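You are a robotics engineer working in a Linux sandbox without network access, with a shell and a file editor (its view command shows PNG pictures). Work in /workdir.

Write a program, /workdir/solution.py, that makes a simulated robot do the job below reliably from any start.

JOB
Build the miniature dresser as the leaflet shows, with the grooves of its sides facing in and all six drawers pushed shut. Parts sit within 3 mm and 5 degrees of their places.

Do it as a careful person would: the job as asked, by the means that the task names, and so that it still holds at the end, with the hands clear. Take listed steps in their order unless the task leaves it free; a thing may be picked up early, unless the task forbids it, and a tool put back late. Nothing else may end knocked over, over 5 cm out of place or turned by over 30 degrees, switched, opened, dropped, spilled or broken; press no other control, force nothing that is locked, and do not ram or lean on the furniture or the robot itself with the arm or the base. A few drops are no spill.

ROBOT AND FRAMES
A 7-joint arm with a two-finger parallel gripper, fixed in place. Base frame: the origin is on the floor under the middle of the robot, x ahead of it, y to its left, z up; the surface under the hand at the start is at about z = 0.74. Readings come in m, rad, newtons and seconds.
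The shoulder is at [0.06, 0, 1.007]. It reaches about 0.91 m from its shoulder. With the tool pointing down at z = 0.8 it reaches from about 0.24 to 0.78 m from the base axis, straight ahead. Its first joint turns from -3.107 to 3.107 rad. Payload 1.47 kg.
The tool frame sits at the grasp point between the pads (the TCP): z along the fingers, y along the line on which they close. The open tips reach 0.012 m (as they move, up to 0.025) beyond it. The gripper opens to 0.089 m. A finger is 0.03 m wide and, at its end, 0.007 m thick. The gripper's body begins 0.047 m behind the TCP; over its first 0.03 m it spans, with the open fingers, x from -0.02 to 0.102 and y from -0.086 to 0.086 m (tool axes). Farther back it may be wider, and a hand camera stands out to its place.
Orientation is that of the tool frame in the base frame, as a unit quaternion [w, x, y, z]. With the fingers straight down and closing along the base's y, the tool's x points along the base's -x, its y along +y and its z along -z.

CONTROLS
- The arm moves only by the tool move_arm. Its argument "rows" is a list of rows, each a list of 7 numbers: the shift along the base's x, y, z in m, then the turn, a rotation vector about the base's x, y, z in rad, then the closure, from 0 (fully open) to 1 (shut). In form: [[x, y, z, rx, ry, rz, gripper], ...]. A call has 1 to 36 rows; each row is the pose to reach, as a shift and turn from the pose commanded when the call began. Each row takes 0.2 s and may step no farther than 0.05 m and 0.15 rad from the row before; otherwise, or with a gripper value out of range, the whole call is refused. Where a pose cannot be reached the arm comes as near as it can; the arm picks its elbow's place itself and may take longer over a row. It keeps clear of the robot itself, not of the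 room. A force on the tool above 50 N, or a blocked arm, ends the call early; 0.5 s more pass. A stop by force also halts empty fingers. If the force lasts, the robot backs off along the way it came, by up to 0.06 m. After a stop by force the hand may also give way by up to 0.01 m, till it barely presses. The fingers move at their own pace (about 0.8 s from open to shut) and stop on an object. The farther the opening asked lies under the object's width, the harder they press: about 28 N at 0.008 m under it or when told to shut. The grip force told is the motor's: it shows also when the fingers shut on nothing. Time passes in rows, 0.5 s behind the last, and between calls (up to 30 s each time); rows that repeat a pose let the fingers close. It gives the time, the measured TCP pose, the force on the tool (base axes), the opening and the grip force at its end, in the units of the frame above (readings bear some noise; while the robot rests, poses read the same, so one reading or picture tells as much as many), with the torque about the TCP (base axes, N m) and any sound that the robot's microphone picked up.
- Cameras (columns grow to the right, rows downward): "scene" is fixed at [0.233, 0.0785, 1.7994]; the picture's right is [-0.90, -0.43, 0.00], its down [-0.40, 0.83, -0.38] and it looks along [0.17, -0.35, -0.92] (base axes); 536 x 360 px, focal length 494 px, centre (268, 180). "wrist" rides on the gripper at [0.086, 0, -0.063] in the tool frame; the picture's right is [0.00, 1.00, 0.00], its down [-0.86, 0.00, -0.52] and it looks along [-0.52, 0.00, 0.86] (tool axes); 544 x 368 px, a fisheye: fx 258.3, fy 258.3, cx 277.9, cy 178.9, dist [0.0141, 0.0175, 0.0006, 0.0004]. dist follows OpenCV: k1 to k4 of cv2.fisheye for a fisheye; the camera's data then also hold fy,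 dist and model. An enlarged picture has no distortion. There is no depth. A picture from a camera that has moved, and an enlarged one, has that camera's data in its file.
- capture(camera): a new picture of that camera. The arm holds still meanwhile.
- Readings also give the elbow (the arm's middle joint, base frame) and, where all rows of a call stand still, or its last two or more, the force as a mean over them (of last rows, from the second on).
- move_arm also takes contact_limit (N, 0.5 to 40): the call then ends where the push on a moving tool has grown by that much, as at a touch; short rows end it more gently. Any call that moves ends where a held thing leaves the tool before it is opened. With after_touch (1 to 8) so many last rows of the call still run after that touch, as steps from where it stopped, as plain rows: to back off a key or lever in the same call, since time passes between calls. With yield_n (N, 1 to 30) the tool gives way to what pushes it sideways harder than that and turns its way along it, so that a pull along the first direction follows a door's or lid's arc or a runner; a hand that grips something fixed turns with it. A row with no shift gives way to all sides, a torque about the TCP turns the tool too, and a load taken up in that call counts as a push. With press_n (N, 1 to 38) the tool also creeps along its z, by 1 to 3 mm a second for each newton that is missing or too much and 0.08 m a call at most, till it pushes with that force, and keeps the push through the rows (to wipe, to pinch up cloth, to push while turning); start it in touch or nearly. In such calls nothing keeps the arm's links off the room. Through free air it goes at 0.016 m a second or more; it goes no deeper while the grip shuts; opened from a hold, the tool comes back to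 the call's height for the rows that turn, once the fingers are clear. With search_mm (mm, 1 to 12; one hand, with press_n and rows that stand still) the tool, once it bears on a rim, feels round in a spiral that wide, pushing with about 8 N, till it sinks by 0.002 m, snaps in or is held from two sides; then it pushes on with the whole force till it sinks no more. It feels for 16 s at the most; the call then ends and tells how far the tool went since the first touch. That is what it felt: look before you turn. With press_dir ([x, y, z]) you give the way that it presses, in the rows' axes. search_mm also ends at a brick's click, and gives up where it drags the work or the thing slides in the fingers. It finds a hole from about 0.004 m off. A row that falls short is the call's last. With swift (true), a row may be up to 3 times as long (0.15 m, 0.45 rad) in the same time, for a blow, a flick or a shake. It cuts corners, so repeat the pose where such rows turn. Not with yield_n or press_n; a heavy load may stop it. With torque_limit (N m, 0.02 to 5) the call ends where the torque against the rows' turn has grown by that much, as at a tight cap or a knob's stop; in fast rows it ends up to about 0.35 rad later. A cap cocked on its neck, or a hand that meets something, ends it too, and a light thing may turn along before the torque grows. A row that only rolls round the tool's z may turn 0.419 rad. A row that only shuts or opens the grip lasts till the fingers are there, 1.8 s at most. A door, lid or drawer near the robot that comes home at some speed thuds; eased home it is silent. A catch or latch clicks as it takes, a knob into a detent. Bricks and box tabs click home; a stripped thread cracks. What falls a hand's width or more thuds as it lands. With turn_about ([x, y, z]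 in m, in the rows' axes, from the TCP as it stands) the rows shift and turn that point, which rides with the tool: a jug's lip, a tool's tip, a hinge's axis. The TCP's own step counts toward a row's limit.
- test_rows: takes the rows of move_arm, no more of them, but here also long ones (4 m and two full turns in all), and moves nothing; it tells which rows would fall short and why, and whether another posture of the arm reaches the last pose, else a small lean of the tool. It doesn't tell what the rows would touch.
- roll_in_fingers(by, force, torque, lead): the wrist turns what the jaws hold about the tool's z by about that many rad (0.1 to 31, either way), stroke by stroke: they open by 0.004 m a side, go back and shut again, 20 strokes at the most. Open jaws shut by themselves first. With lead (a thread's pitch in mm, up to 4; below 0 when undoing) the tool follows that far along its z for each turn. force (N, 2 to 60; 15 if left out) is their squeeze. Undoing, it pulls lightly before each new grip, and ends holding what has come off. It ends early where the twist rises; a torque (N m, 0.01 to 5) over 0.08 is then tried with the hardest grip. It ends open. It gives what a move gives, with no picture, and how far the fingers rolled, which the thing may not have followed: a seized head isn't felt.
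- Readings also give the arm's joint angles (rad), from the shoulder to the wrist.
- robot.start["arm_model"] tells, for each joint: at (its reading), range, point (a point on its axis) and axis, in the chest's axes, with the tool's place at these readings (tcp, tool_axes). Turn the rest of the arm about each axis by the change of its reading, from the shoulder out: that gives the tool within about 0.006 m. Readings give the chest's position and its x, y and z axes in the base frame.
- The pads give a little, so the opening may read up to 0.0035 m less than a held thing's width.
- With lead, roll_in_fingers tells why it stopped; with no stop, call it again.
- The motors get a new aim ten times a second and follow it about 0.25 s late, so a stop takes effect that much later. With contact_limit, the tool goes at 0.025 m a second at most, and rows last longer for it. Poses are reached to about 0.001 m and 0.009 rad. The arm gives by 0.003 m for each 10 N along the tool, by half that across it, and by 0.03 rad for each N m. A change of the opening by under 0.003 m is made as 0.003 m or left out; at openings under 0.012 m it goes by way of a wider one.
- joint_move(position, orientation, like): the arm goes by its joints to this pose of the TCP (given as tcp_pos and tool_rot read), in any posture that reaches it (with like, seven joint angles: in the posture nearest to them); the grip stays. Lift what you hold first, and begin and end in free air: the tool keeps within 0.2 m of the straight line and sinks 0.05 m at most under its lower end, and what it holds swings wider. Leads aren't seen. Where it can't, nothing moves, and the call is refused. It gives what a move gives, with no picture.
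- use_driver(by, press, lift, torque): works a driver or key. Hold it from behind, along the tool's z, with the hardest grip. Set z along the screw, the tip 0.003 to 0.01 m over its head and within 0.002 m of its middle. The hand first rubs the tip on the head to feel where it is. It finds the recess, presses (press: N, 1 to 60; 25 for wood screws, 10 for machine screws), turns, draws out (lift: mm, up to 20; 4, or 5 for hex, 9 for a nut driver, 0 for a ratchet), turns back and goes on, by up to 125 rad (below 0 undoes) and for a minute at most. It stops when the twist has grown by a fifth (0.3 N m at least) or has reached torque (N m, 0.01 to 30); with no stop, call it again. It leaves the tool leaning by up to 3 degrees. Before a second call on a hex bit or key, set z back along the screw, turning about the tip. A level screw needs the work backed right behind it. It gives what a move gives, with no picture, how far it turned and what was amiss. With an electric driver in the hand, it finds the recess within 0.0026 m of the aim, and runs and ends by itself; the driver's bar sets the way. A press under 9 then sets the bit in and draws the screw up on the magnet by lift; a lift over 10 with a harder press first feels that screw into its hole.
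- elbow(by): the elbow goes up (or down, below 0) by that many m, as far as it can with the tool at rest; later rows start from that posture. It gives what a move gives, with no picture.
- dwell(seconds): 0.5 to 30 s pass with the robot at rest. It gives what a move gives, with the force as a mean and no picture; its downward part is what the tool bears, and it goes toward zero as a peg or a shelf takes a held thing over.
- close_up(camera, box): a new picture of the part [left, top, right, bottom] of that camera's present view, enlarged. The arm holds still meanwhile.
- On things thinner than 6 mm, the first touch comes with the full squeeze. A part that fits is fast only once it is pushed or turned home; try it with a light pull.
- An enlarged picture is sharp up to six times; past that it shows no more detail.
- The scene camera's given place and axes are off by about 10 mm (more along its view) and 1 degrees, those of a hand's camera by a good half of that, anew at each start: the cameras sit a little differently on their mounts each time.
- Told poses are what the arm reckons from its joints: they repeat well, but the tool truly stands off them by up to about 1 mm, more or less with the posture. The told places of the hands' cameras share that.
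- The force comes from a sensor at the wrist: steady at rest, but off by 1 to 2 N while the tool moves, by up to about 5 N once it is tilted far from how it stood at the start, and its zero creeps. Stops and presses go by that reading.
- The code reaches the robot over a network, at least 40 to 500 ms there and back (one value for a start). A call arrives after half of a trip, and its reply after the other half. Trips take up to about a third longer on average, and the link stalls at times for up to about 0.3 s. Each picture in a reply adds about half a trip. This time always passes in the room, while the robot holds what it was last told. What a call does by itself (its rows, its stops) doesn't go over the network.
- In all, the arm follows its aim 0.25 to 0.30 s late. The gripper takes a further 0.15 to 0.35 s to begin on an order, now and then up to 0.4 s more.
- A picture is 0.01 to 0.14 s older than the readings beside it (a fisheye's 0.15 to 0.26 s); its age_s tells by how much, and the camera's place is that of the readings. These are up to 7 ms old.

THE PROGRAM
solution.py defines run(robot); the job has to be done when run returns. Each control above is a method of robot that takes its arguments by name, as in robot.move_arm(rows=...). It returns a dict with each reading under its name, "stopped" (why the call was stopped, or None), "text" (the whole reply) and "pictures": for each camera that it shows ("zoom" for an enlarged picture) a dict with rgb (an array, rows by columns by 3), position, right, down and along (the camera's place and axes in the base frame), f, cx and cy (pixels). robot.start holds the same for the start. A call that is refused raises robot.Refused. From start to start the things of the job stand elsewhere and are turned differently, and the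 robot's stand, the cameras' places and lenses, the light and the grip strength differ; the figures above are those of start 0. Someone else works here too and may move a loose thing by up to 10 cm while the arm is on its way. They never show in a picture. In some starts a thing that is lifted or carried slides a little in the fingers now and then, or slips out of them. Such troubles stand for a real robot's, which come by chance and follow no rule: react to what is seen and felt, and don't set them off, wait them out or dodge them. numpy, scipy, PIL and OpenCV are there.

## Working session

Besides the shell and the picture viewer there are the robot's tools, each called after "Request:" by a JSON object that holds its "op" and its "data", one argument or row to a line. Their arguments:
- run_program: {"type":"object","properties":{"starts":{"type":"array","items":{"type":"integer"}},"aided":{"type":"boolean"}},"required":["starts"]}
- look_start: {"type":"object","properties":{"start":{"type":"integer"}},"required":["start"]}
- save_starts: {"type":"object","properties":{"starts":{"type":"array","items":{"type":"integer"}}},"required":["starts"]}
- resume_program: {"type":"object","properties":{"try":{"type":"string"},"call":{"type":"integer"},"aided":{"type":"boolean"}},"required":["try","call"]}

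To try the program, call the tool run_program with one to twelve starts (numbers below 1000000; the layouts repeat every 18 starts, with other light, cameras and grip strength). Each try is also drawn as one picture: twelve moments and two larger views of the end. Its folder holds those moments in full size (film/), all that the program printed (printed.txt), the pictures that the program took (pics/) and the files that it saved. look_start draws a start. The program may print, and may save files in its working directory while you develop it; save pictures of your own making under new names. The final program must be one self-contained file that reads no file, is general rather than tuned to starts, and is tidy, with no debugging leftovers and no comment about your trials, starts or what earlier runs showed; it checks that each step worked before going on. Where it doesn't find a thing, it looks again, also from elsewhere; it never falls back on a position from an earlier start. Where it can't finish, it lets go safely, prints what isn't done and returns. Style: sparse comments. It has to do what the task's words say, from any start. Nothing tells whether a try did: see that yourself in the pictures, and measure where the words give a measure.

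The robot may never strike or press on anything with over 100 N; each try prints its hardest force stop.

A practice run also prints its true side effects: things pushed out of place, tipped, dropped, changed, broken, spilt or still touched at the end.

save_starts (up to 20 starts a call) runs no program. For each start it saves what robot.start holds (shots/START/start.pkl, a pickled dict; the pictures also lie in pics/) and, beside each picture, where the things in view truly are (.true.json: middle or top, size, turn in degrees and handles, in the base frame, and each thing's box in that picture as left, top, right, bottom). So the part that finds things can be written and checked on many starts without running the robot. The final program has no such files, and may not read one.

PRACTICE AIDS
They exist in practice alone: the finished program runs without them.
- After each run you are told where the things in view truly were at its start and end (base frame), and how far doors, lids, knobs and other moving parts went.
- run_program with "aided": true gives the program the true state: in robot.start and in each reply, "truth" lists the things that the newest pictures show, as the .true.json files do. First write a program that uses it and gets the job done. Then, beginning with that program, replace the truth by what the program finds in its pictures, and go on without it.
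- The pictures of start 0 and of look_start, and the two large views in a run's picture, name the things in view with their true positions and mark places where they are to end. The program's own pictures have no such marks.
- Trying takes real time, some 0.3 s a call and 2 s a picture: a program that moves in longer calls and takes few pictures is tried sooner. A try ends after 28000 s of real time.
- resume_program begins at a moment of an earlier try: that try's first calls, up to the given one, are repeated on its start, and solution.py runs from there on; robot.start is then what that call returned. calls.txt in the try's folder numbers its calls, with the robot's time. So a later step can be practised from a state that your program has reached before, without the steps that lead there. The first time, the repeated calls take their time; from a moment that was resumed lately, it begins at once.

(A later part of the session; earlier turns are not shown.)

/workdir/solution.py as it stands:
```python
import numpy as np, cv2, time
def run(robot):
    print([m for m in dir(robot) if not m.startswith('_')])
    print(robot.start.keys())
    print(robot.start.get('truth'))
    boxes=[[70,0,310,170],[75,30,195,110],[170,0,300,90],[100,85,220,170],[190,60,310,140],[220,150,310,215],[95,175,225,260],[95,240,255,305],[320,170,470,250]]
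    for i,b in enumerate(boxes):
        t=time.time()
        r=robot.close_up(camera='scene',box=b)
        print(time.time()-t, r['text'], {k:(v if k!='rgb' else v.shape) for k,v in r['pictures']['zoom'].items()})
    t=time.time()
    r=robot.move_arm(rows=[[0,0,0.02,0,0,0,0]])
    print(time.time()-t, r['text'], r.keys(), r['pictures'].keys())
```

Request:
{"op": "run_program", "data": {
  "starts": [0],
  "aided": true
}}

```text
start 0: the program ran to its end; ended at 4 s after 10 calls; force stops 0; side effects: none; picture: runs/003_start0/film.png
truly, at the start (base frame, m): dresser side middle [0.506, -0.152, 0.805], turned -135.0 degrees; dresser divider middle [0.552, -0.106, 0.805], turned -135.0 degrees; dresser side middle [0.597, -0.06, 0.805], turned 45.0 degrees; dresser back middle [0.652, -0.129, 0.8], turned -135.0 degrees; dresser top middle [0.45, -0.062, 0.762], turned -135.0 degrees; gallery rail middle [0.576, 0.039, 0.763], turned -135.0 degrees; drawer shelf middle [0.23, -0.279, 0.76], turned -135.0 degrees; drawer shelf middle [0.173, -0.336, 0.76], turned -135.0 degrees; drawer shelf middle [0.117, -0.392, 0.76], turned -135.0 degrees; drawer shelf middle [0.06, -0.449, 0.76], turned -135.0 degrees; miniature drawer middle [0.336, -0.493, 0.762], turned -139.0 degrees; miniature drawer middle [0.061, -0.344, 0.76], turned 50.0 degrees; miniature drawer middle [0.2, -0.603, 0.762], turned 15.0 degrees; miniature drawer middle [0.545, -0.204, 0.762], turned 136.0 degrees; miniature drawer middle [0.23, -0.419, 0.762], turned -150.0 degrees; miniature drawer middle [0.094, -0.533, 0.762], turned -85.0 degrees
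truly, at the end (base frame, m): dresser side middle [0.506, -0.152, 0.805], turned -135.0 degrees; dresser divider middle [0.552, -0.106, 0.805], turned -135.0 degrees; dresser side middle [0.597, -0.06, 0.805], turned 45.0 degrees; dresser back middle [0.652, -0.129, 0.8], turned -135.0 degrees; dresser top middle [0.45, -0.062, 0.762], turned -135.0 degrees; gallery rail middle [0.576, 0.039, 0.763], turned -135.0 degrees; drawer shelf middle [0.23, -0.279, 0.76], turned -135.0 degrees; drawer shelf middle [0.173, -0.336, 0.76], turned -135.0 degrees; drawer shelf middle [0.117, -0.392, 0.76], turned -135.0 degrees; drawer shelf middle [0.06, -0.449, 0.76], turned -135.0 degrees; miniature drawer middle [0.336, -0.493, 0.762], turned -139.0 degrees; miniature drawer middle [0.061, -0.344, 0.76], turned 50.0 degrees; miniature drawer middle [0.2, -0.603, 0.762], turned 15.0 degrees; miniature drawer middle [0.545, -0.204, 0.762], turned 136.0 degrees; miniature drawer middle [0.23, -0.419, 0.762], turned -150.0 degrees; miniature drawer middle [0.094, -0.533, 0.762], turned -85.0 degrees
wn': array([-0.3983,  0.833 , -0.384 ]), 'along': array([ 0.1656, -0.3464, -0.9234]), 'f': 2094.5, 'cx': 725.4, 'cy': 402.4, 'age_s': 0.114, 'rgb': (360, 536, 3)}
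0.3713860511779785 4.47 times; it has an f, cx and cy of its own {'position': array([0.233 , 0.0785, 1.7994]), 'right': array([-0.9022, -0.4314,  0.    ]), 'down': array([-0.3983,  0.833 , -0.384 ]), 'along': array([ 0.1656, -0.3464, -0.9234]), 'f': 2209.0, 'cx': 348.4, 'cy': 537.3, 'age_s': 0.082, 'rgb': (360, 536, 3)}
0.3742377758026123 5.54 times; it has an f, cx and cy of its own {'position': array([0.233 , 0.0785, 1.7994]), 'right': array([-0.9022, -0.4314,  0.    ]), 'down': array([-0.3983,  0.833 , -0.384 ]), 'along': array([ 0.1656, -0.3464, -0.9234]), 'f': 2739.0, 'cx': 284.6, 'cy': 166.2, 'age_s': 0.116, 'rgb': (360, 536, 3)}
0.4011387825012207 4.12 times; it has an f, cx and cy of its own {'position': array([0.233 , 0.0785, 1.7994]), 'right': array([-0.9022, -0.4314,  0.    ]), 'down': array([-0.3983,  0.833 , -0.384 ]), 'along': array([ 0.1656, -0.3464, -0.9234]), 'f': 2039.1, 'cx': 713.3, 'cy': 25.4, 'age_s': 0.084, 'rgb': (360, 536, 3)}
0.4052605628967285 3.35 times; it has an f, cx and cy of its own {'position': array([0.233 , 0.0785, 1.7994]), 'right': array([-0.9022, -0.4314,  0.    ]), 'down': array([-0.3983,  0.833 , -0.384 ]), 'along': array([ 0.1656, -0.3464, -0.9234]), 'f': 1656.7, 'cx': 579.5, 'cy': -129.9, 'age_s': 0.128, 'rgb': (360, 536, 3)}
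0.4009578227996826 3.57 times; it has an f, cx and cy of its own {'position': array([0.233 , 0.0785, 1.7994]), 'right': array([-0.9022, -0.4314,  0.    ]), 'down': array([-0.3983,  0.833 , -0.384 ]), 'along': array([ 0.1656, -0.3464, -0.9234]), 'f': 1767.2, 'cx': -185.8, 'cy': 72.8, 'age_s': 0.095, 'rgb': (360, 536, 3)}
0.5701656341552734 clock: 3.6
tcp_pos: [0.1251, -0.4876, 1.1077]
tool_rot: [0.0, 0.0, 1.0, 0.001]
wrist_force: [-0.2, -0.2, 0.0]
ft_torque: [0.02, -0.04, 0.0]
gripper_width: 0.0889
gripper_force: 0.1
joint angles: [-1.435, 0.059, -0.003, 1.567, 0.0, 1.517, 1.703]
elbow: [0.0688, -0.0688, 1.296]
joints allow a turn about the tool's z of: [1.222, -4.712]
chest position: [0.0, -0.0001, 1.0071]
chest axes: [[1.0, 0.0, 0.0], [0.0, 1.0, 0.0001], [0.0, -0.0001, 1.0]] dict_keys(['stopped', 'text', 'clock', 'tcp_pos', 'tool_rot', 'wrist_force', 'ft_torque', 'gripper_width', 'gripper_force', 'joint angles', 'elbow', "joints allow a turn about the tool's z of", 'chest position', 'chest axes', 'truth', 'pictures']) dict_keys([])
```

```bash
cd /workdir; ls -R runs/003_start0; head -c 5000 runs/003_start0/printed.txt; cat runs/003_start0/calls.txt; cat > tmp/mont.py <<'E'
import sys, cv2, numpy as np
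out=sys.argv[1]; cols=int(sys.argv[2]); sc=float(sys.argv[3]); fs=sys.argv[4:]
ims=[]
for f in fs:
    im=cv2.imread(f); im=cv2.resize(im,None,fx=sc,fy=sc,interpolation=cv2.INTER_CUBIC if sc>1 else cv2.INTER_AREA)
    cv2.putText(im,f.split('/')[-1],(5,16),0,0.5,(0,255,255),1); ims.append(im)
h=max(i.shape[0] for i in ims); w=max(i.shape[1] for i in ims)
rows=(len(ims)+cols-1)//cols
m=np.zeros((rows*h,cols*w,3),np.uint8)
for k,im in enumerate(ims): m[k//cols*h:k//cols*h+im.shape[0],k%cols*w:k%cols*w+im.shape[1]]=im
cv2.imwrite(out,m)
E
python3 tmp/mont.py tmp/m.png 3 1 runs/003_start0/pics/*zoom*.png
```

```text
runs/003_start0:
calls.txt
film
film.png
pics
printed.txt
solution.py

runs/003_start0/film:
00_0s.png
01_0s.png
02_0s.png
03_0s.png
04_0s.png
05_0s.png
06_4s.png
07_4s.png
08_4s.png
09_4s.png
10_4s.png
11_4s.png

runs/003_start0/pics:
000_scene.json
000_scene.png
000_wrist.json
000_wrist.png
001_zoom.json
001_zoom.png
002_zoom.json
002_zoom.png
003_zoom.json
003_zoom.png
004_zoom.json
004_zoom.png
005_zoom.json
005_zoom.png
006_zoom.json
006_zoom.png
007_zoom.json
007_zoom.png
008_zoom.json
008_zoom.png
009_zoom.json
009_zoom.png
['Refused', 'start']
dict_keys(['stopped', 'text', 'clock', 'tcp_pos', 'tool_rot', 'wrist_force', 'ft_torque', 'gripper_width', 'gripper_force', 'joint angles', 'elbow', 'chest position', 'chest axes', 'truth', 'pictures', 'arm_model'])
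[{'name': 'dresser side', 'centre': [0.506, -0.152, 0.805], 'size': [0.008, 0.048, 0.113], 'yaw': -135.0, 'tilt': 0, 'foot_top_z': [0.749, 0.862]}, {'name': 'dresser divider', 'centre': [0.552, -0.106, 0.805], 'size': [0.01, 0.048, 0.113], 'yaw': -135.0, 'tilt': 0, 'foot_top_z': [0.749, 0.862]}, {'name': 'dresser side', 'centre': [0.597, -0.06, 0.805], 'size': [0.008, 0.048, 0.113], 'yaw': 45.0, 'tilt': 0, 'foot_top_z': [0.749, 0.862]}, {'name': 'dresser back', 'centre': [0.652, -0.129, 0.8], 'size': [0.13, 0.004, 0.102], 'yaw': -135.0, 'tilt': 3, 'foot_top_z': [0.749, 0.851]}, {'name': 'dresser top', 'centre': [0.45, -0.062, 0.762], 'size': [0.144, 0.058, 0.009], 'yaw': -135.0, 'tilt': 0, 'foot_top_z': [0.758, 0.767]}, {'name': 'gallery rail', 'centre': [0.576, 0.039, 0.763], 'size': [0.124, 0.005, 0.029], 'yaw': -135.0, 'tilt': 0, 'foot_top_z': [0.749, 0.778]}, {'name': 'drawer shelf', 'centre': [0.23, -0.279, 0.76], 'size': [0.057, 0.048, 0.004], 'yaw': -135.0, 'tilt': 0, 'foot_top_z': [0.758, 0.762]}, {'name': 'drawer shelf', 'centre': [0.173, -0.336, 0.76], 'size': [0.057, 0.048, 0.004], 'yaw': -135.0, 'tilt': 0, 'foot_top_z': [0.758, 0.762]}, {'name': 'drawer shelf', 'centre': [0.117, -0.392, 0.76], 'size': [0.057, 0.048, 0.004], 'yaw': -135.0, 'tilt': 0, 'foot_top_z': [0.758, 0.762]}, {'name': 'drawer shelf', 'centre': [0.06, -0.449, 0.76], 'size': [0.057, 0.048, 0.004], 'yaw': -135.0, 'tilt': 0, 'foot_top_z': [0.758, 0.762]}, {'name': 'miniature drawer', 'centre': [0.336, -0.493, 0.762], 'size': [0.051, 0.056, 0.026], 'yaw': -139.0, 'tilt': 0, 'foot_top_z': [0.749, 0.775]}, {'name': 'miniature drawer', 'centre': [0.061, -0.344, 0.76], 'size': [0.051, 0.056, 0.026], 'yaw': 50.0, 'tilt': 16, 'foot_top_z': [0.739, 0.781]}, {'name': 'miniature drawer', 'centre': [0.2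, -0.603, 0.762], 'size': [0.051, 0.056, 0.026], 'yaw': 15.0, 'tilt': 0, 'foot_top_z': [0.749, 0.775]}, {'name': 'miniature drawer', 'centre': [0.545, -0.204, 0.762], 'size': [0.051, 0.056, 0.026], 'yaw': 136.0, 'tilt': 0, 'foot_top_z': [0.749, 0.775]}, {'name': 'miniature drawer', 'centre': [0.23, -0.419, 0.762], 'size': [0.051, 0.056, 0.026], 'yaw': -150.0, 'tilt': 0, 'foot_top_z': [0.749, 0.775]}, {'name': 'miniature drawer', 'centre': [0.094, -0.533, 0.762], 'size': [0.051, 0.056, 0.026], 'yaw': -85.0, 'tilt': 0, 'foot_top_z': [0.749, 0.775]}]
0.4035634994506836 2.12 times; it has an f, cx and cy of its own {'position': array([0.233 , 0.0785, 1.7994]), 'right': array([-0.9022, -0.4314,  0.    ]), 'down': array([-0.3983,  0.833 , -0.384 ]), 'along': array([ 0.1656, -0.3464, -0.9234]), 'f': 1047.3, 'cx': 433.2, 'cy': 381.2, 'age_s': 0.078, 'rgb': (360, 536, 3)}
0.41690969467163086 4.47 times; it has an f, cx and cy of its own {'position': array([0.233 , 0.0785, 1.7994]), 'right': array([-0.9022, -0.4314,  0.    ]), 'down': array([-0.3983,  0.833 , -0.384 ]), 'along': array([ 0.1656, -0.3464, -0.9234]), 'f': 2209.0, 'cx': 862.1, 'cy': 671.3, 'age_s': 0.112, 'rgb': (360, 536, 3)}
0.38791966438293457 4.00 times; it has an f, cx and cy of its own {'position': array([0.233 , 0.0785, 1.7994]), 'right': array([-0.9022, -0.4314,  0.    ]), 'down': array([-0.3983,  0.833 , -0.384 ]), 'along': array([ 0.1656, -0.3464, -0.9234]), 'f': 1978.2, 'cx': 400.0, 'cy': 720.0, 'age_s': 0.08, 'rgb': (360, 536, 3)}
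0.39422035217285156 4.24 times; it has an f, cx and cy of its own {'position': array([0.233 , 0.0785, 1.7994]), 'right': array([-0.9022, -0.4314,  0.    ]), 'down': array([-0.3983,  0.833 , -0.384 ]), 'along': array([ 0.1656, -0.3464, -0.9234]), 'f': 2094.5, 'cx': 725.4, 'cy': 402.4, 'age_s': 0.114, 'rgb': (360, 536, 3)}
0.3713860511779785 4.47 times; it has an f, cx and cy of its own {'position': array([0.233 , 0.0785, 1.7994]), 'right': array([-0.9022, -0.4314,  0.    ]), 'down': array([-0.3983,  0.833 , -0.384 ]), 'along': array([ 0.1656, -0.3464, -0.9234]), 'f': 2209.0, 'cx': 348.4, 'cy': 537.3, 'age_s': 0.082, 'rgb': (360, 536, 3)}
0.3742377758026123 5.54 times; it has an f, cx and cy of its own {'position': array([0.233 , 0.0785, 1.7994]), 'right': array([-0.9022, -0.4314,  0.    ]), 'down': array([-0.3983,  0.833 , -0.384 ]), 'along': array([ 0.1656, -0.3464, -0.9234]), 'f': 2739.0, 'cx': 284.6, 'cy': 166.2, 'age_s': 0.116, 'rgb': (360, 536, 3)}
0.4011387825012207 4.12 times; it has an f, cx and cy of its own {'position': array([0.233 , 0.0785, 1.7994]), 'right': array([-0.9022, -0.4314,  0.    ]), 'down': array([-0.3983,  0.833 , -0.384 ]), 'along': array([ 0.1656, -0.3464, -0.9234]), 'f': 2039.1, 'cx': 713.3, 'cy': 25.4, 'age_s': 0.084, 'rgb': (360, 536, 3)}
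0.4052605628967285 3.35 times; it has an f, cx and cy of its own {'position': array([0.233 , 0.0785, 1.7994]), 'right': array([-0.9022, -0.4314,  0.    ]1 0.1 s close_up
2 0.4 s close_up
3 0.7 s close_up
4 1.0 s close_up
5 1.3 s close_up
6 1.6 s close_up
7 1.9 s close_up
8 2.2 s close_up
9 2.5 s close_up
10 3.6 s move_arm
```

View /workdir/tmp/m.png

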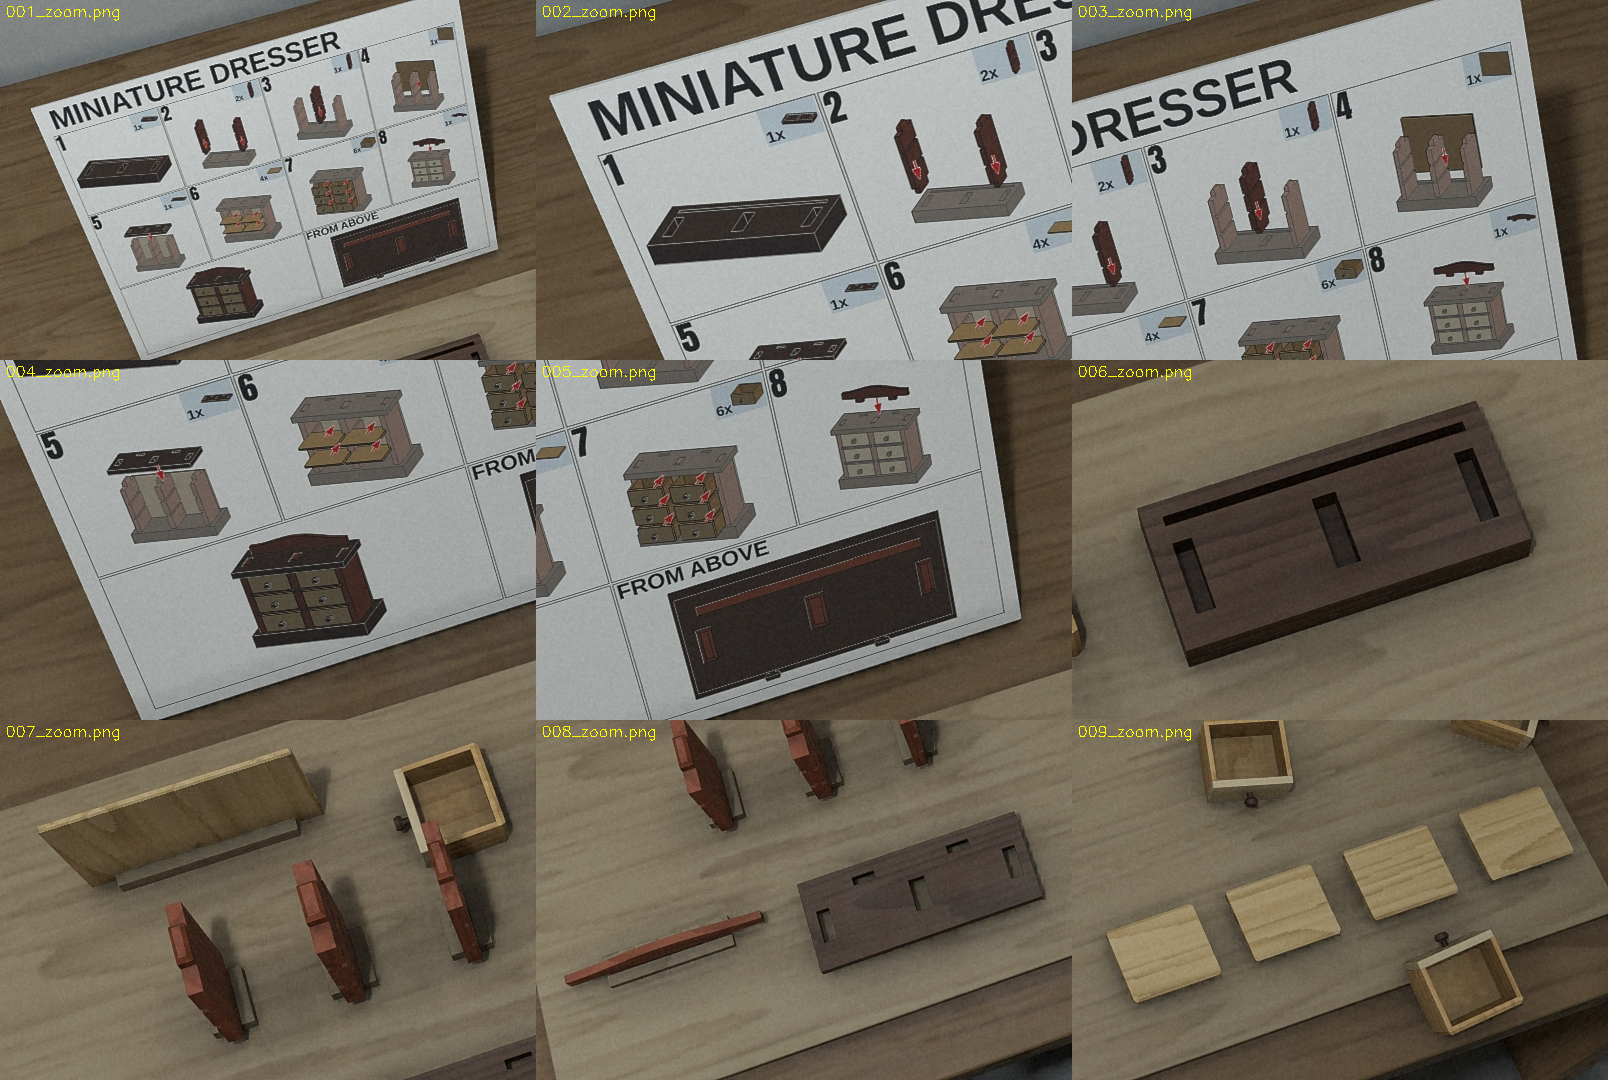

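View /workdir/runs/003_start0/film.png

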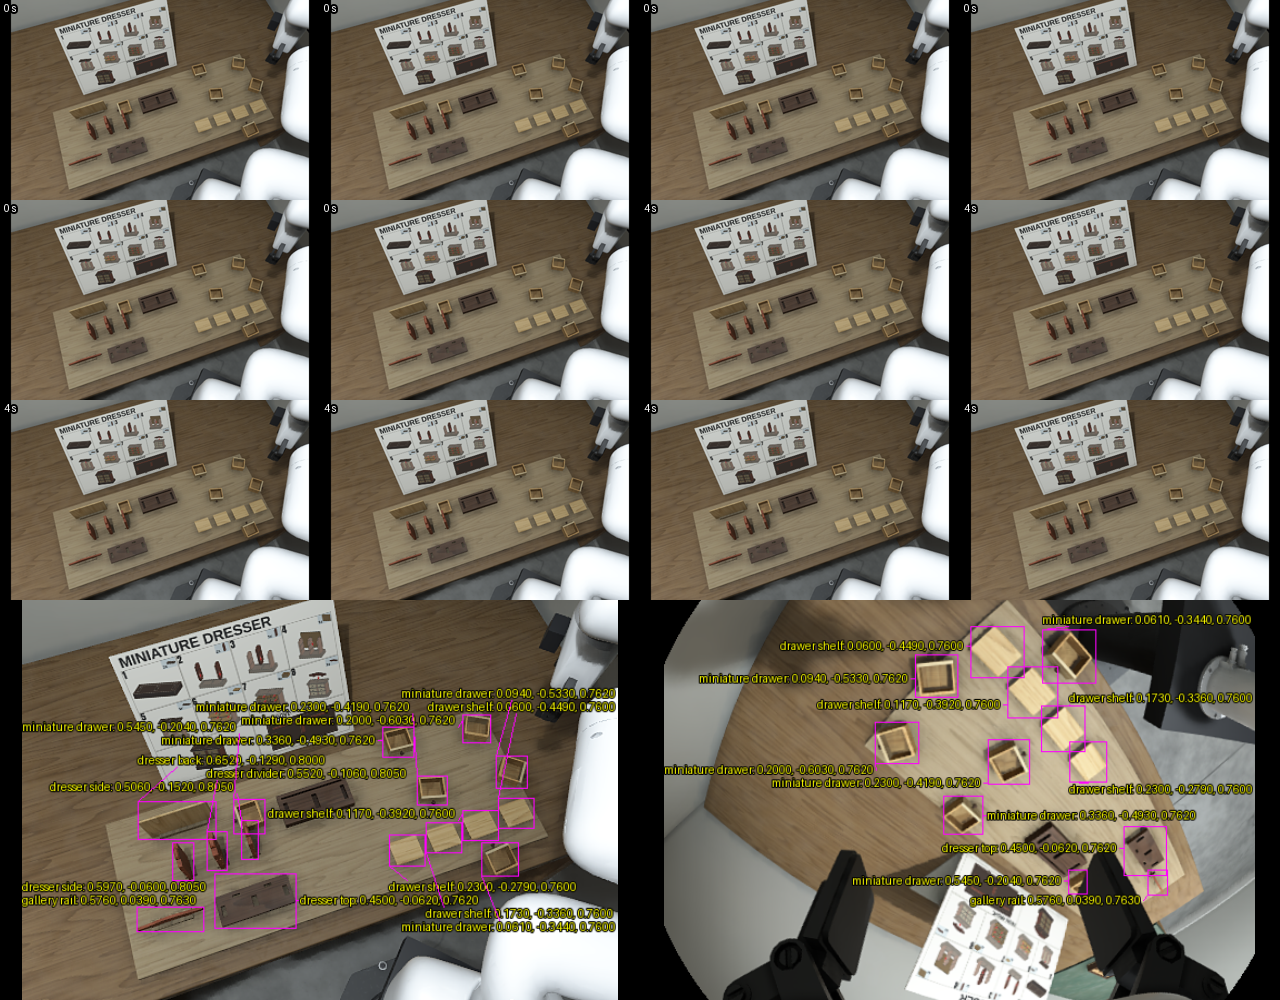

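```bash
cd /workdir; mkdir -p dev; cat > dev/explib.py <<'E'
import numpy as np, cv2, time, pickle
from scipy.spatial.transform import Rotation as Rot
np.set_printoptions(precision=4, suppress=True, linewidth=160)
def T(R=None,p=(0,0,0)):
    M=np.eye(4)
    if R is not None: M[:3,:3]=R
    M[:3,3]=p
    return M
def rv(v): return Rot.from_rotvec(v).as_matrix()
def Rz(a): return rv([0,0,np.radians(a)])
def Rx(a): return rv([np.radians(a),0,0])
def Ry(a): return rv([0,np.radians(a),0])
def pose(r):
    q=r['tool_rot']; return T(Rot.from_quat([q[1],q[2],q[3],q[0]]).as_matrix(), r['tcp_pos'])
CAMP=np.array([0.086,0,-0.063])
DOWN=np.array([[0,-1,0],[-1,0,0],[0,0,-1.]])  # tool x = -y, y = -x, z=-z
class Arm:
    def __init__(s,robot):
        s.r=robot; s.last=robot.start; s.cmd=pose(robot.start); s.g=0; s.log=[]
    def go(s,M,g=None,step=0.04,**kw):
        if g is not None: s.g=g
        while True:
            d=M[:3,3]-s.cmd[:3,3]; w=Rot.from_matrix(M[:3,:3]@s.cmd[:3,:3].T).as_rotvec()
            n=max(1,int(np.ceil(max(np.linalg.norm(d)/step,np.linalg.norm(w)/0.14))))
            m=min(n,34)
            rows=[[*(d*k/n),*(w*k/n),s.g] for k in range(1,m+1)]
            rows.append(rows[-1])
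            r=s.r.move_arm(rows=[[float(x) for x in q] for q in rows],**kw); s.last=r
            s.cmd=T(rv(w*m/n)@s.cmd[:3,:3],s.cmd[:3,3]+d*m/n)
            if r['stopped']:
                print('STOP',r['text']); s.cmd=pose(r); return r
            if m==n: 
                e=pose(r)[:3,3]-M[:3,3]
                if np.linalg.norm(e)>0.003: print('SHORT',r['text']); s.cmd=pose(r)
                return r
    def shot(s,box=None,cam='wrist',tag=''):
        r=s.r.capture(camera=cam) if box is None else s.r.close_up(camera=cam,box=box)
        p=r['pictures']['zoom' if box is not None else cam]
        s.log.append(dict(pic=p,tool=pose(s.last),tag=tag,cam=cam,box=box,truth=r.get('truth'),w=s.last['gripper_width'],q=s.last['joint angles']))
        return p
    def save(s,name='log.pkl'): pickle.dump(s.log,open(name,'wb'))
def kit(robot):
    t=[t for t in robot.start['truth'] if t['name']=='dresser top'][0]
    R=Rz(t['yaw']); return T(R,np.array([*t['centre'][:2],0.749]))
def look_pose(target,dist,yaw,tilt):
    R=Rz(yaw)@Rx(tilt)@DOWN
    al=R@np.array([-0.517,0,0.856])
    return T(R,np.array(target)-al*dist-R@CAMP)
def zbox(z,c=(278,179)):
    w,h=544/z/2,368/z/2
    return [int(c[0]-w),int(c[1]-h),int(c[0]+w),int(c[1]+h)]
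E
cat > dev/exp1.py <<'E'
def run(robot):
    a=Arm(robot); K=kit(robot)
    def view(tag,t,d,yaw,tilt,zs=(2.5,)):
        M=K@look_pose(t,d,yaw,tilt)
        hi=M.copy(); hi[2,3]=max(M[2,3],0.93)
        c=a.cmd.copy(); c[2,3]=max(c[2,3],0.93); a.go(c); a.go(hi); r=a.go(M)
        print(tag,pose(r)[:3,3]-M[:3,3],r['joint angles'])
        for z in zs:
            p=a.shot(zbox(z) if z>1 else None,tag=tag)
        print({k:v for k,v in p.items() if k!='rgb'})
    B=(0.165,0.16,0.01)
    view('base',B,0.22,0,0,(1,2.5))
    view('base',B,0.22,0,-25)
    view('base',B,0.22,60,-10)
    view('base',B,0.22,-60,-10)
    view('base',B,0.22,-120,-10)
    view('base',B,0.24,0,20)
    view('top',(0,0,0.015),0.22,0,-20)
    view('top',(0,0,0.015),0.24,0,25)
    view('top',(0,0,0.015),0.22,60,0)
    view('top',(0,0,0.015),0.22,-60,0)
    view('rail',(-0.16,0.018,0.015),0.22,0,20)
    view('rail',(-0.16,0.018,0.015),0.22,0,-15)
    view('side',(0.025,0.103,0.06),0.27,70,20,(2.5,))
    view('side',(0.025,0.103,0.06),0.27,0,20,(2.5,))
    view('side',(-0.04,0.103,0.06),0.27,0,20,(2.5,))
    view('side',(-0.04,0.103,0.06),0.27,35,20,(2.5,))
    view('side',(-0.04,0.103,0.06),0.27,-35,20,(2.5,))
    view('side',(-0.105,0.103,0.06),0.27,-70,20,(2.5,))
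    view('side',(-0.04,0.103,0.113),0.2,0,-25,(2.5,))
    view('shelf',(0.35,0,0.01),0.2,0,25,(2.5,))
    view('shelf',(0.35,0,0.01),0.2,0,-25,(2.5,))
    view('drawer',(0.425,0.099,0.013),0.2,0,20,(4,))
    view('drawer',(0.425,0.099,0.013),0.2,0,-28,(4,))
    view('drawer',(0.425,0.099,0.013),0.2,-80,20,(4,))
    a.go(K@T(DOWN,(0.165,0.05,0.2)))
    for g in (0,0.25,0.5,0.75,0.9,1):
        r=a.go(a.cmd,g=g); print(g,r['gripper_width']); a.shot(tag='grip')
    a.save()
E
cat dev/explib.py dev/exp1.py > solution.py
```

```text
(no output)
```

Request:
{"op": "run_program", "data": {
  "starts": [13],
  "aided": true
}}

```text
start 13: the program ran to its end; ended at 154 s after 110 calls; force stops 0; side effects: none; picture: runs/004_start13/film.png
truly, at the start (base frame, m): dresser side middle [0.415, 0.2, 0.805], turned -90.0 degrees; dresser divider middle [0.415, 0.265, 0.805], turned -90.0 degrees; dresser side middle [0.415, 0.33, 0.805], turned 90.0 degrees; dresser back middle [0.502, 0.32, 0.8], turned -90.0 degrees; dresser top middle [0.312, 0.225, 0.762], turned -90.0 degrees; gallery rail middle [0.33, 0.385, 0.763], turned -90.0 degrees; drawer shelf middle [0.31, -0.085, 0.76], turned -90.0 degrees; drawer shelf middle [0.31, -0.165, 0.76], turned -90.0 degrees; drawer shelf middle [0.31, -0.245, 0.76], turned -90.0 degrees; drawer shelf middle [0.31, -0.325, 0.76], turned -90.0 degrees; miniature drawer middle [0.509, -0.095, 0.762], turned 12.0 degrees; miniature drawer middle [0.486, -0.187, 0.762], turned 83.0 degrees; miniature drawer middle [0.511, -0.354, 0.762], turned -42.0 degrees; miniature drawer middle [0.272, -0.004, 0.762], turned 178.0 degrees; miniature drawer middle [0.411, -0.2, 0.762], turned -90.0 degrees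; miniature drawer middle [0.383, -0.349, 0.762], turned 75.0 degrees
truly, at the end (base frame, m): dresser side middle [0.415, 0.2, 0.805], turned -90.0 degrees; dresser divider middle [0.415, 0.265, 0.805], turned -90.0 degrees; dresser side middle [0.415, 0.33, 0.805], turned 90.0 degrees; dresser back middle [0.502, 0.32, 0.8], turned -90.0 degrees; dresser top middle [0.312, 0.225, 0.762], turned -90.0 degrees; gallery rail middle [0.33, 0.385, 0.763], turned -90.0 degrees; drawer shelf middle [0.31, -0.085, 0.76], turned -90.0 degrees; drawer shelf middle [0.31, -0.165, 0.76], turned -90.0 degrees; drawer shelf middle [0.31, -0.245, 0.76], turned -90.0 degrees; drawer shelf middle [0.31, -0.325, 0.76], turned -90.0 degrees; miniature drawer middle [0.509, -0.095, 0.762], turned 12.0 degrees; miniature drawer middle [0.486, -0.187, 0.762], turned 83.0 degrees; miniature drawer middle [0.511, -0.354, 0.762], turned -42.0 degrees; miniature drawer middle [0.272, -0.004, 0.762], turned 178.0 degrees; miniature drawer middle [0.411, -0.2, 0.762], turned -90.0 degrees; miniature drawer middle [0.383, -0.349, 0.762], turned 75.0 degrees
002 0.0006] [-1.904, -0.86, 1.447, 2.358, 0.588, 1.408, 2.21]
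{'position': array([ 0.2898, -0.1251,  0.9581]), 'right': array([-0.0019,  1.    ,  0.0018]), 'down': array([0.9939, 0.0017, 0.1099]), 'along': array([ 0.1099,  0.002 , -0.9939]), 'f': 594.3, 'cx': 273.0, 'cy': 272.8, 'age_s': 0.17}
drawer [ 0.0003 -0.0002 -0.    ] [-1.686, -0.623, 1.051, 2.738, 1.166, 0.82, 1.604]
{'position': array([ 0.2546, -0.2009,  0.8879]), 'right': array([-0.0063,  1.    , -0.0026]), 'down': array([0.6303, 0.0059, 0.7764]), 'along': array([ 0.7764,  0.0032, -0.6303]), 'f': 1000.2, 'cx': 271.3, 'cy': 271.6, 'age_s': 0.162}
drawer [-0.0001  0.0002 -0.    ] [-2.501, -0.862, 1.843, 1.831, 0.508, 1.501, 2.271]
{'position': array([ 0.3993, -0.2005,  0.9622]), 'right': array([-0.002 ,  1.    ,  0.0018]), 'down': array([0.9986, 0.0019, 0.0528]), 'along': array([ 0.0528,  0.0019, -0.9986]), 'f': 1000.2, 'cx': 271.3, 'cy': 271.6, 'age_s': 0.174}
SHORT clock: 134.5
tcp_pos: [0.4049, -0.153, 0.9311]
tool_rot: [0.101, 0.587, 0.797, -0.103]
wrist_force: [0.0, -0.4, 0.0]
ft_torque: [0.05, 0.0, 0.0]
gripper_width: 0.0887
gripper_force: 0.0
joint angles: [-2.145, -2.018, 0.951, 2.419, 1.395, 2.018, 3.06]
elbow: [0.2468, 0.2098, 0.9081]
out of reach, approached as far as the arm can: row 12 (row 12: joint 2, 7 at its end (1 is at the shoulder); short by 0.006 m and 0.14 rad)
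joints allow a turn about the tool's z of: [0.0, -6.283]
chest position: [0.0, -0.0002, 1.0071]
chest axes: [[1.0, 0.0, 0.0], [0.0, 1.0, 0.0], [0.0, 0.0, 1.0]]
SHORT clock: 135.6
tcp_pos: [0.4039, -0.1532, 0.9287]
tool_rot: [0.099, 0.587, 0.797, -0.103]
wrist_force: [-0.3, -0.1, 0.0]
ft_torque: [0.02, -0.05, 0.02]
gripper_width: 0.0887
gripper_force: 0.0
joint angles: [-2.142, -2.019, 0.958, 2.424, 1.398, 2.016, 3.06]
elbow: [0.246, 0.21, 0.9069]
out of reach, approached as far as the arm can: row 1 (row 1: joint 2, 7 at its end (1 is at the shoulder); short by 0.035 m and 0.07 rad)
joints allow a turn about the tool's z of: [0.0, -6.283]
chest position: [-0.0001, -0.0001, 1.0071]
chest axes: [[1.0, 0.0, 0.0], [0.0, 1.0, 0.0], [0.0, 0.0, 1.0]]
drawer [ 0.0022 -0.0057  0.071 ] [-2.142, -2.019, 0.958, 2.424, 1.398, 2.016, 3.06]
{'position': array([ 0.3756, -0.057 ,  0.9652]), 'right': array([ 0.9558,  0.2901, -0.0476]), 'down': array([ 0.23  , -0.6372,  0.7356]), 'along': array([ 0.1831, -0.714 , -0.6758]), 'f': 1000.2, 'cx': 271.3, 'cy': 271.6, 'age_s': 0.163}
0 0.0887
0.25 0.0668
0.5 0.0448
0.75 0.022
0.9 0.0079
1 0.0
```

```bash
cd /workdir; ls runs/004_start13 runs/004_start13/pics | tr '\n' ' '; grep -v "^{" runs/004_start13/printed.txt | head -70; P=runs/004_start13/pics; python3 tmp/mont.py tmp/m.png 3 1 $(ls $P/*.png | sed -n 3,14p);  python3 tmp/mont.py tmp/m2.png 3 1 $(ls $P/*.png | sed -n 15,26p); python3 tmp/mont.py tmp/m3.png 3 1 $(ls $P/*.png | sed -n 27,38p)
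```

```text
runs/004_start13: calls.txt film film.png log.pkl pics printed.txt solution.py  runs/004_start13/pics: 000_scene.json 000_scene.png 000_wrist.json 000_wrist.png 005_wrist.json 005_wrist.png 006_zoom.json 006_zoom.png 011_zoom.json 011_zoom.png 016_zoom.json 016_zoom.png 021_zoom.json 021_zoom.png 026_zoom.json 026_zoom.png 031_zoom.json 031_zoom.png 036_zoom.json 036_zoom.png 041_zoom.json 041_zoom.png 046_zoom.json 046_zoom.png 051_zoom.json 051_zoom.png 056_zoom.json 056_zoom.png 060_zoom.json 060_zoom.png 065_zoom.json 065_zoom.png 071_zoom.json 071_zoom.png 075_zoom.json 075_zoom.png 080_zoom.json 080_zoom.png 085_zoom.json 085_zoom.png 090_zoom.json 090_zoom.png 095_zoom.json 095_zoom.png 100_zoom.json 100_zoom.png 105_zoom.json 105_zoom.png 109_zoom.json 109_zoom.png 114_zoom.json 114_zoom.png 119_zoom.json 119_zoom.png 123_wrist.json 123_wrist.png 125_wrist.json 125_wrist.png 127_wrist.json 127_wrist.png 130_wrist.json 130_wrist.png 132_wrist.json 132_wrist.png 134_wrist.json 134_wrist.png base [-0.0001 -0.0003  0.0007] [-0.85, -0.276, 0.986, 2.452, 0.302, 0.869, 3.06]
base [-0.0004  0.0002 -0.0002] [-2.159, -0.609, 2.077, 1.78, 0.473, 1.534, 2.889]
base [ 0.0003 -0.0004  0.0001] [-1.646, -0.01, 1.841, 2.264, -0.147, 0.997, 2.374]
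SHORT clock: 26.2
tcp_pos: [0.4677, 0.0616, 0.909]
tool_rot: [-0.08, 0.389, 0.917, 0.034]
wrist_force: [0.0, 0.0, 0.1]
ft_torque: [0.0, 0.0, 0.01]
gripper_width: 0.0887
gripper_force: 0.1
joint angles: [-2.136, -2.021, 0.813, 2.1, 1.646, 2.597, 3.06]
elbow: [0.2419, 0.216, 0.9121]
out of reach, approached as far as the arm can: row 2 (row 2: joint 2, 7 at its end (1 is at the shoulder); short by 0.022 m and 0.0 rad)
joints allow a turn about the tool's z of: [0.0, -6.109]
chest position: [-0.0001, -0.0001, 1.0071]
chest axes: [[1.0, 0.0, 0.0], [0.0, 1.0, 0.0], [0.0, 0.0, 1.0]]
base [-0.0015 -0.0032  0.0218] [-2.136, -2.021, 0.813, 2.1, 1.646, 2.597, 3.06]
SHORT clock: 29.2
tcp_pos: [0.4677, 0.0624, 0.9301]
tool_rot: [-0.08, 0.402, 0.912, 0.035]
wrist_force: [0.0, 0.0, 0.1]
ft_torque: [-0.01, 0.0, 0.01]
gripper_width: 0.0887
gripper_force: 0.1
joint angles: [-2.131, -1.939, 0.81, 2.061, 1.573, 2.573, 3.063]
elbow: [0.244, 0.222, 0.9352]
out of reach, approached as far as the arm can: row 1 (row 1: joint 7 at its end (1 is at the shoulder); short by 0.001 m and 0.105 rad)
joints allow a turn about the tool's z of: [0.0, -6.109]
chest position: [-0.0001, -0.0001, 1.0071]
chest axes: [[1.0, 0.0, 0.0], [0.0, 1.0, 0.0], [0.0, 0.0, 1.0]]
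SHORT clock: 30.3
tcp_pos: [0.4677, 0.0623, 0.9301]
tool_rot: [-0.08, 0.402, 0.912, 0.035]
wrist_force: [0.0, -0.1, 0.0]
ft_torque: [0.01, 0.0, 0.0]
gripper_width: 0.0887
gripper_force: 0.0
joint angles: [-2.131, -1.939, 0.812, 2.061, 1.573, 2.573, 3.063]
elbow: [0.244, 0.222, 0.9352]
out of reach, approached as far as the arm can: row 1 (row 1: joint 7 at its end (1 is at the shoulder); short by 0.004 m and 0.122 rad)
joints allow a turn about the tool's z of: [0.0, -6.109]
chest position: [-0.0001, -0.0001, 1.0071]
chest axes: [[1.0, 0.0, 0.0], [0.0, 1.0, 0.0], [0.0, 0.0, 1.0]]
base [-0.0071 -0.0025  0.0429] [-2.131, -1.939, 0.812, 2.061, 1.573, 2.573, 3.063]
base [-0.0002 -0.0003 -0.    ] [-1.15, -1.909, 1.185, 2.815, 1.571, 1.765, 2.405]
top [-0.0001 -0.0008 -0.    ] [-1.21, -1.414, 1.253, 2.197, 1.127, 2.058, 2.784]
SHORT clock: 46.1
tcp_pos: [0.2718, 0.2241, 0.93]
tool_rot: [0.025, -0.003, 1.0, 0.001]
wrist_force: [0.0, -0.4, 0.0]
ft_torque: [0.04, 0.01, -0.01]
gripper_width: 0.0887
gripper_force: 0.0
joint angles: [-1.03, -2.004, 0.841, 2.503, 1.264, 2.295, 2.794]
elbow: [-0.0508, 0.261, 0.916]
out of reach, approached as far as the arm can: row 4 (row 4: the arm would meet the robot's body; short by 0.017 m and 0.122 rad)
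joints allow a turn about the tool's z of: [0.175, 0.0]
chest position: [-0.0001, -0.0001, 1.0071]
chest axes: [[1.0, 0.0001, 0.0], [-0.0001, 1.0, 0.0], [0.0, 0.0, 1.0]]
SHORT clock: 47.2
tcp_pos: [0.271, 0.2248, 0.929]
tool_rot: [0.029, -0.003, 1.0, -0.001]
wrist_force: [-0.1, -0.1, -0.1]
ft_torque: [0.01, 0.01, 0.0]
gripper_width: 0.0887
gripper_force: 0.0
joint angles: [-1.021, -2.014, 0.841, 2.506, 1.265, 2.293, 2.801]
elbow: [-0.0528, 0.259, 0.9127]
out of reach, approached as far as the arm can: row 1 (row 1: the arm would meet the robot's body; short by 0.024 m and 0.122 rad)
joints allow a turn about the tool's z of: [0.175, 0.0]
```

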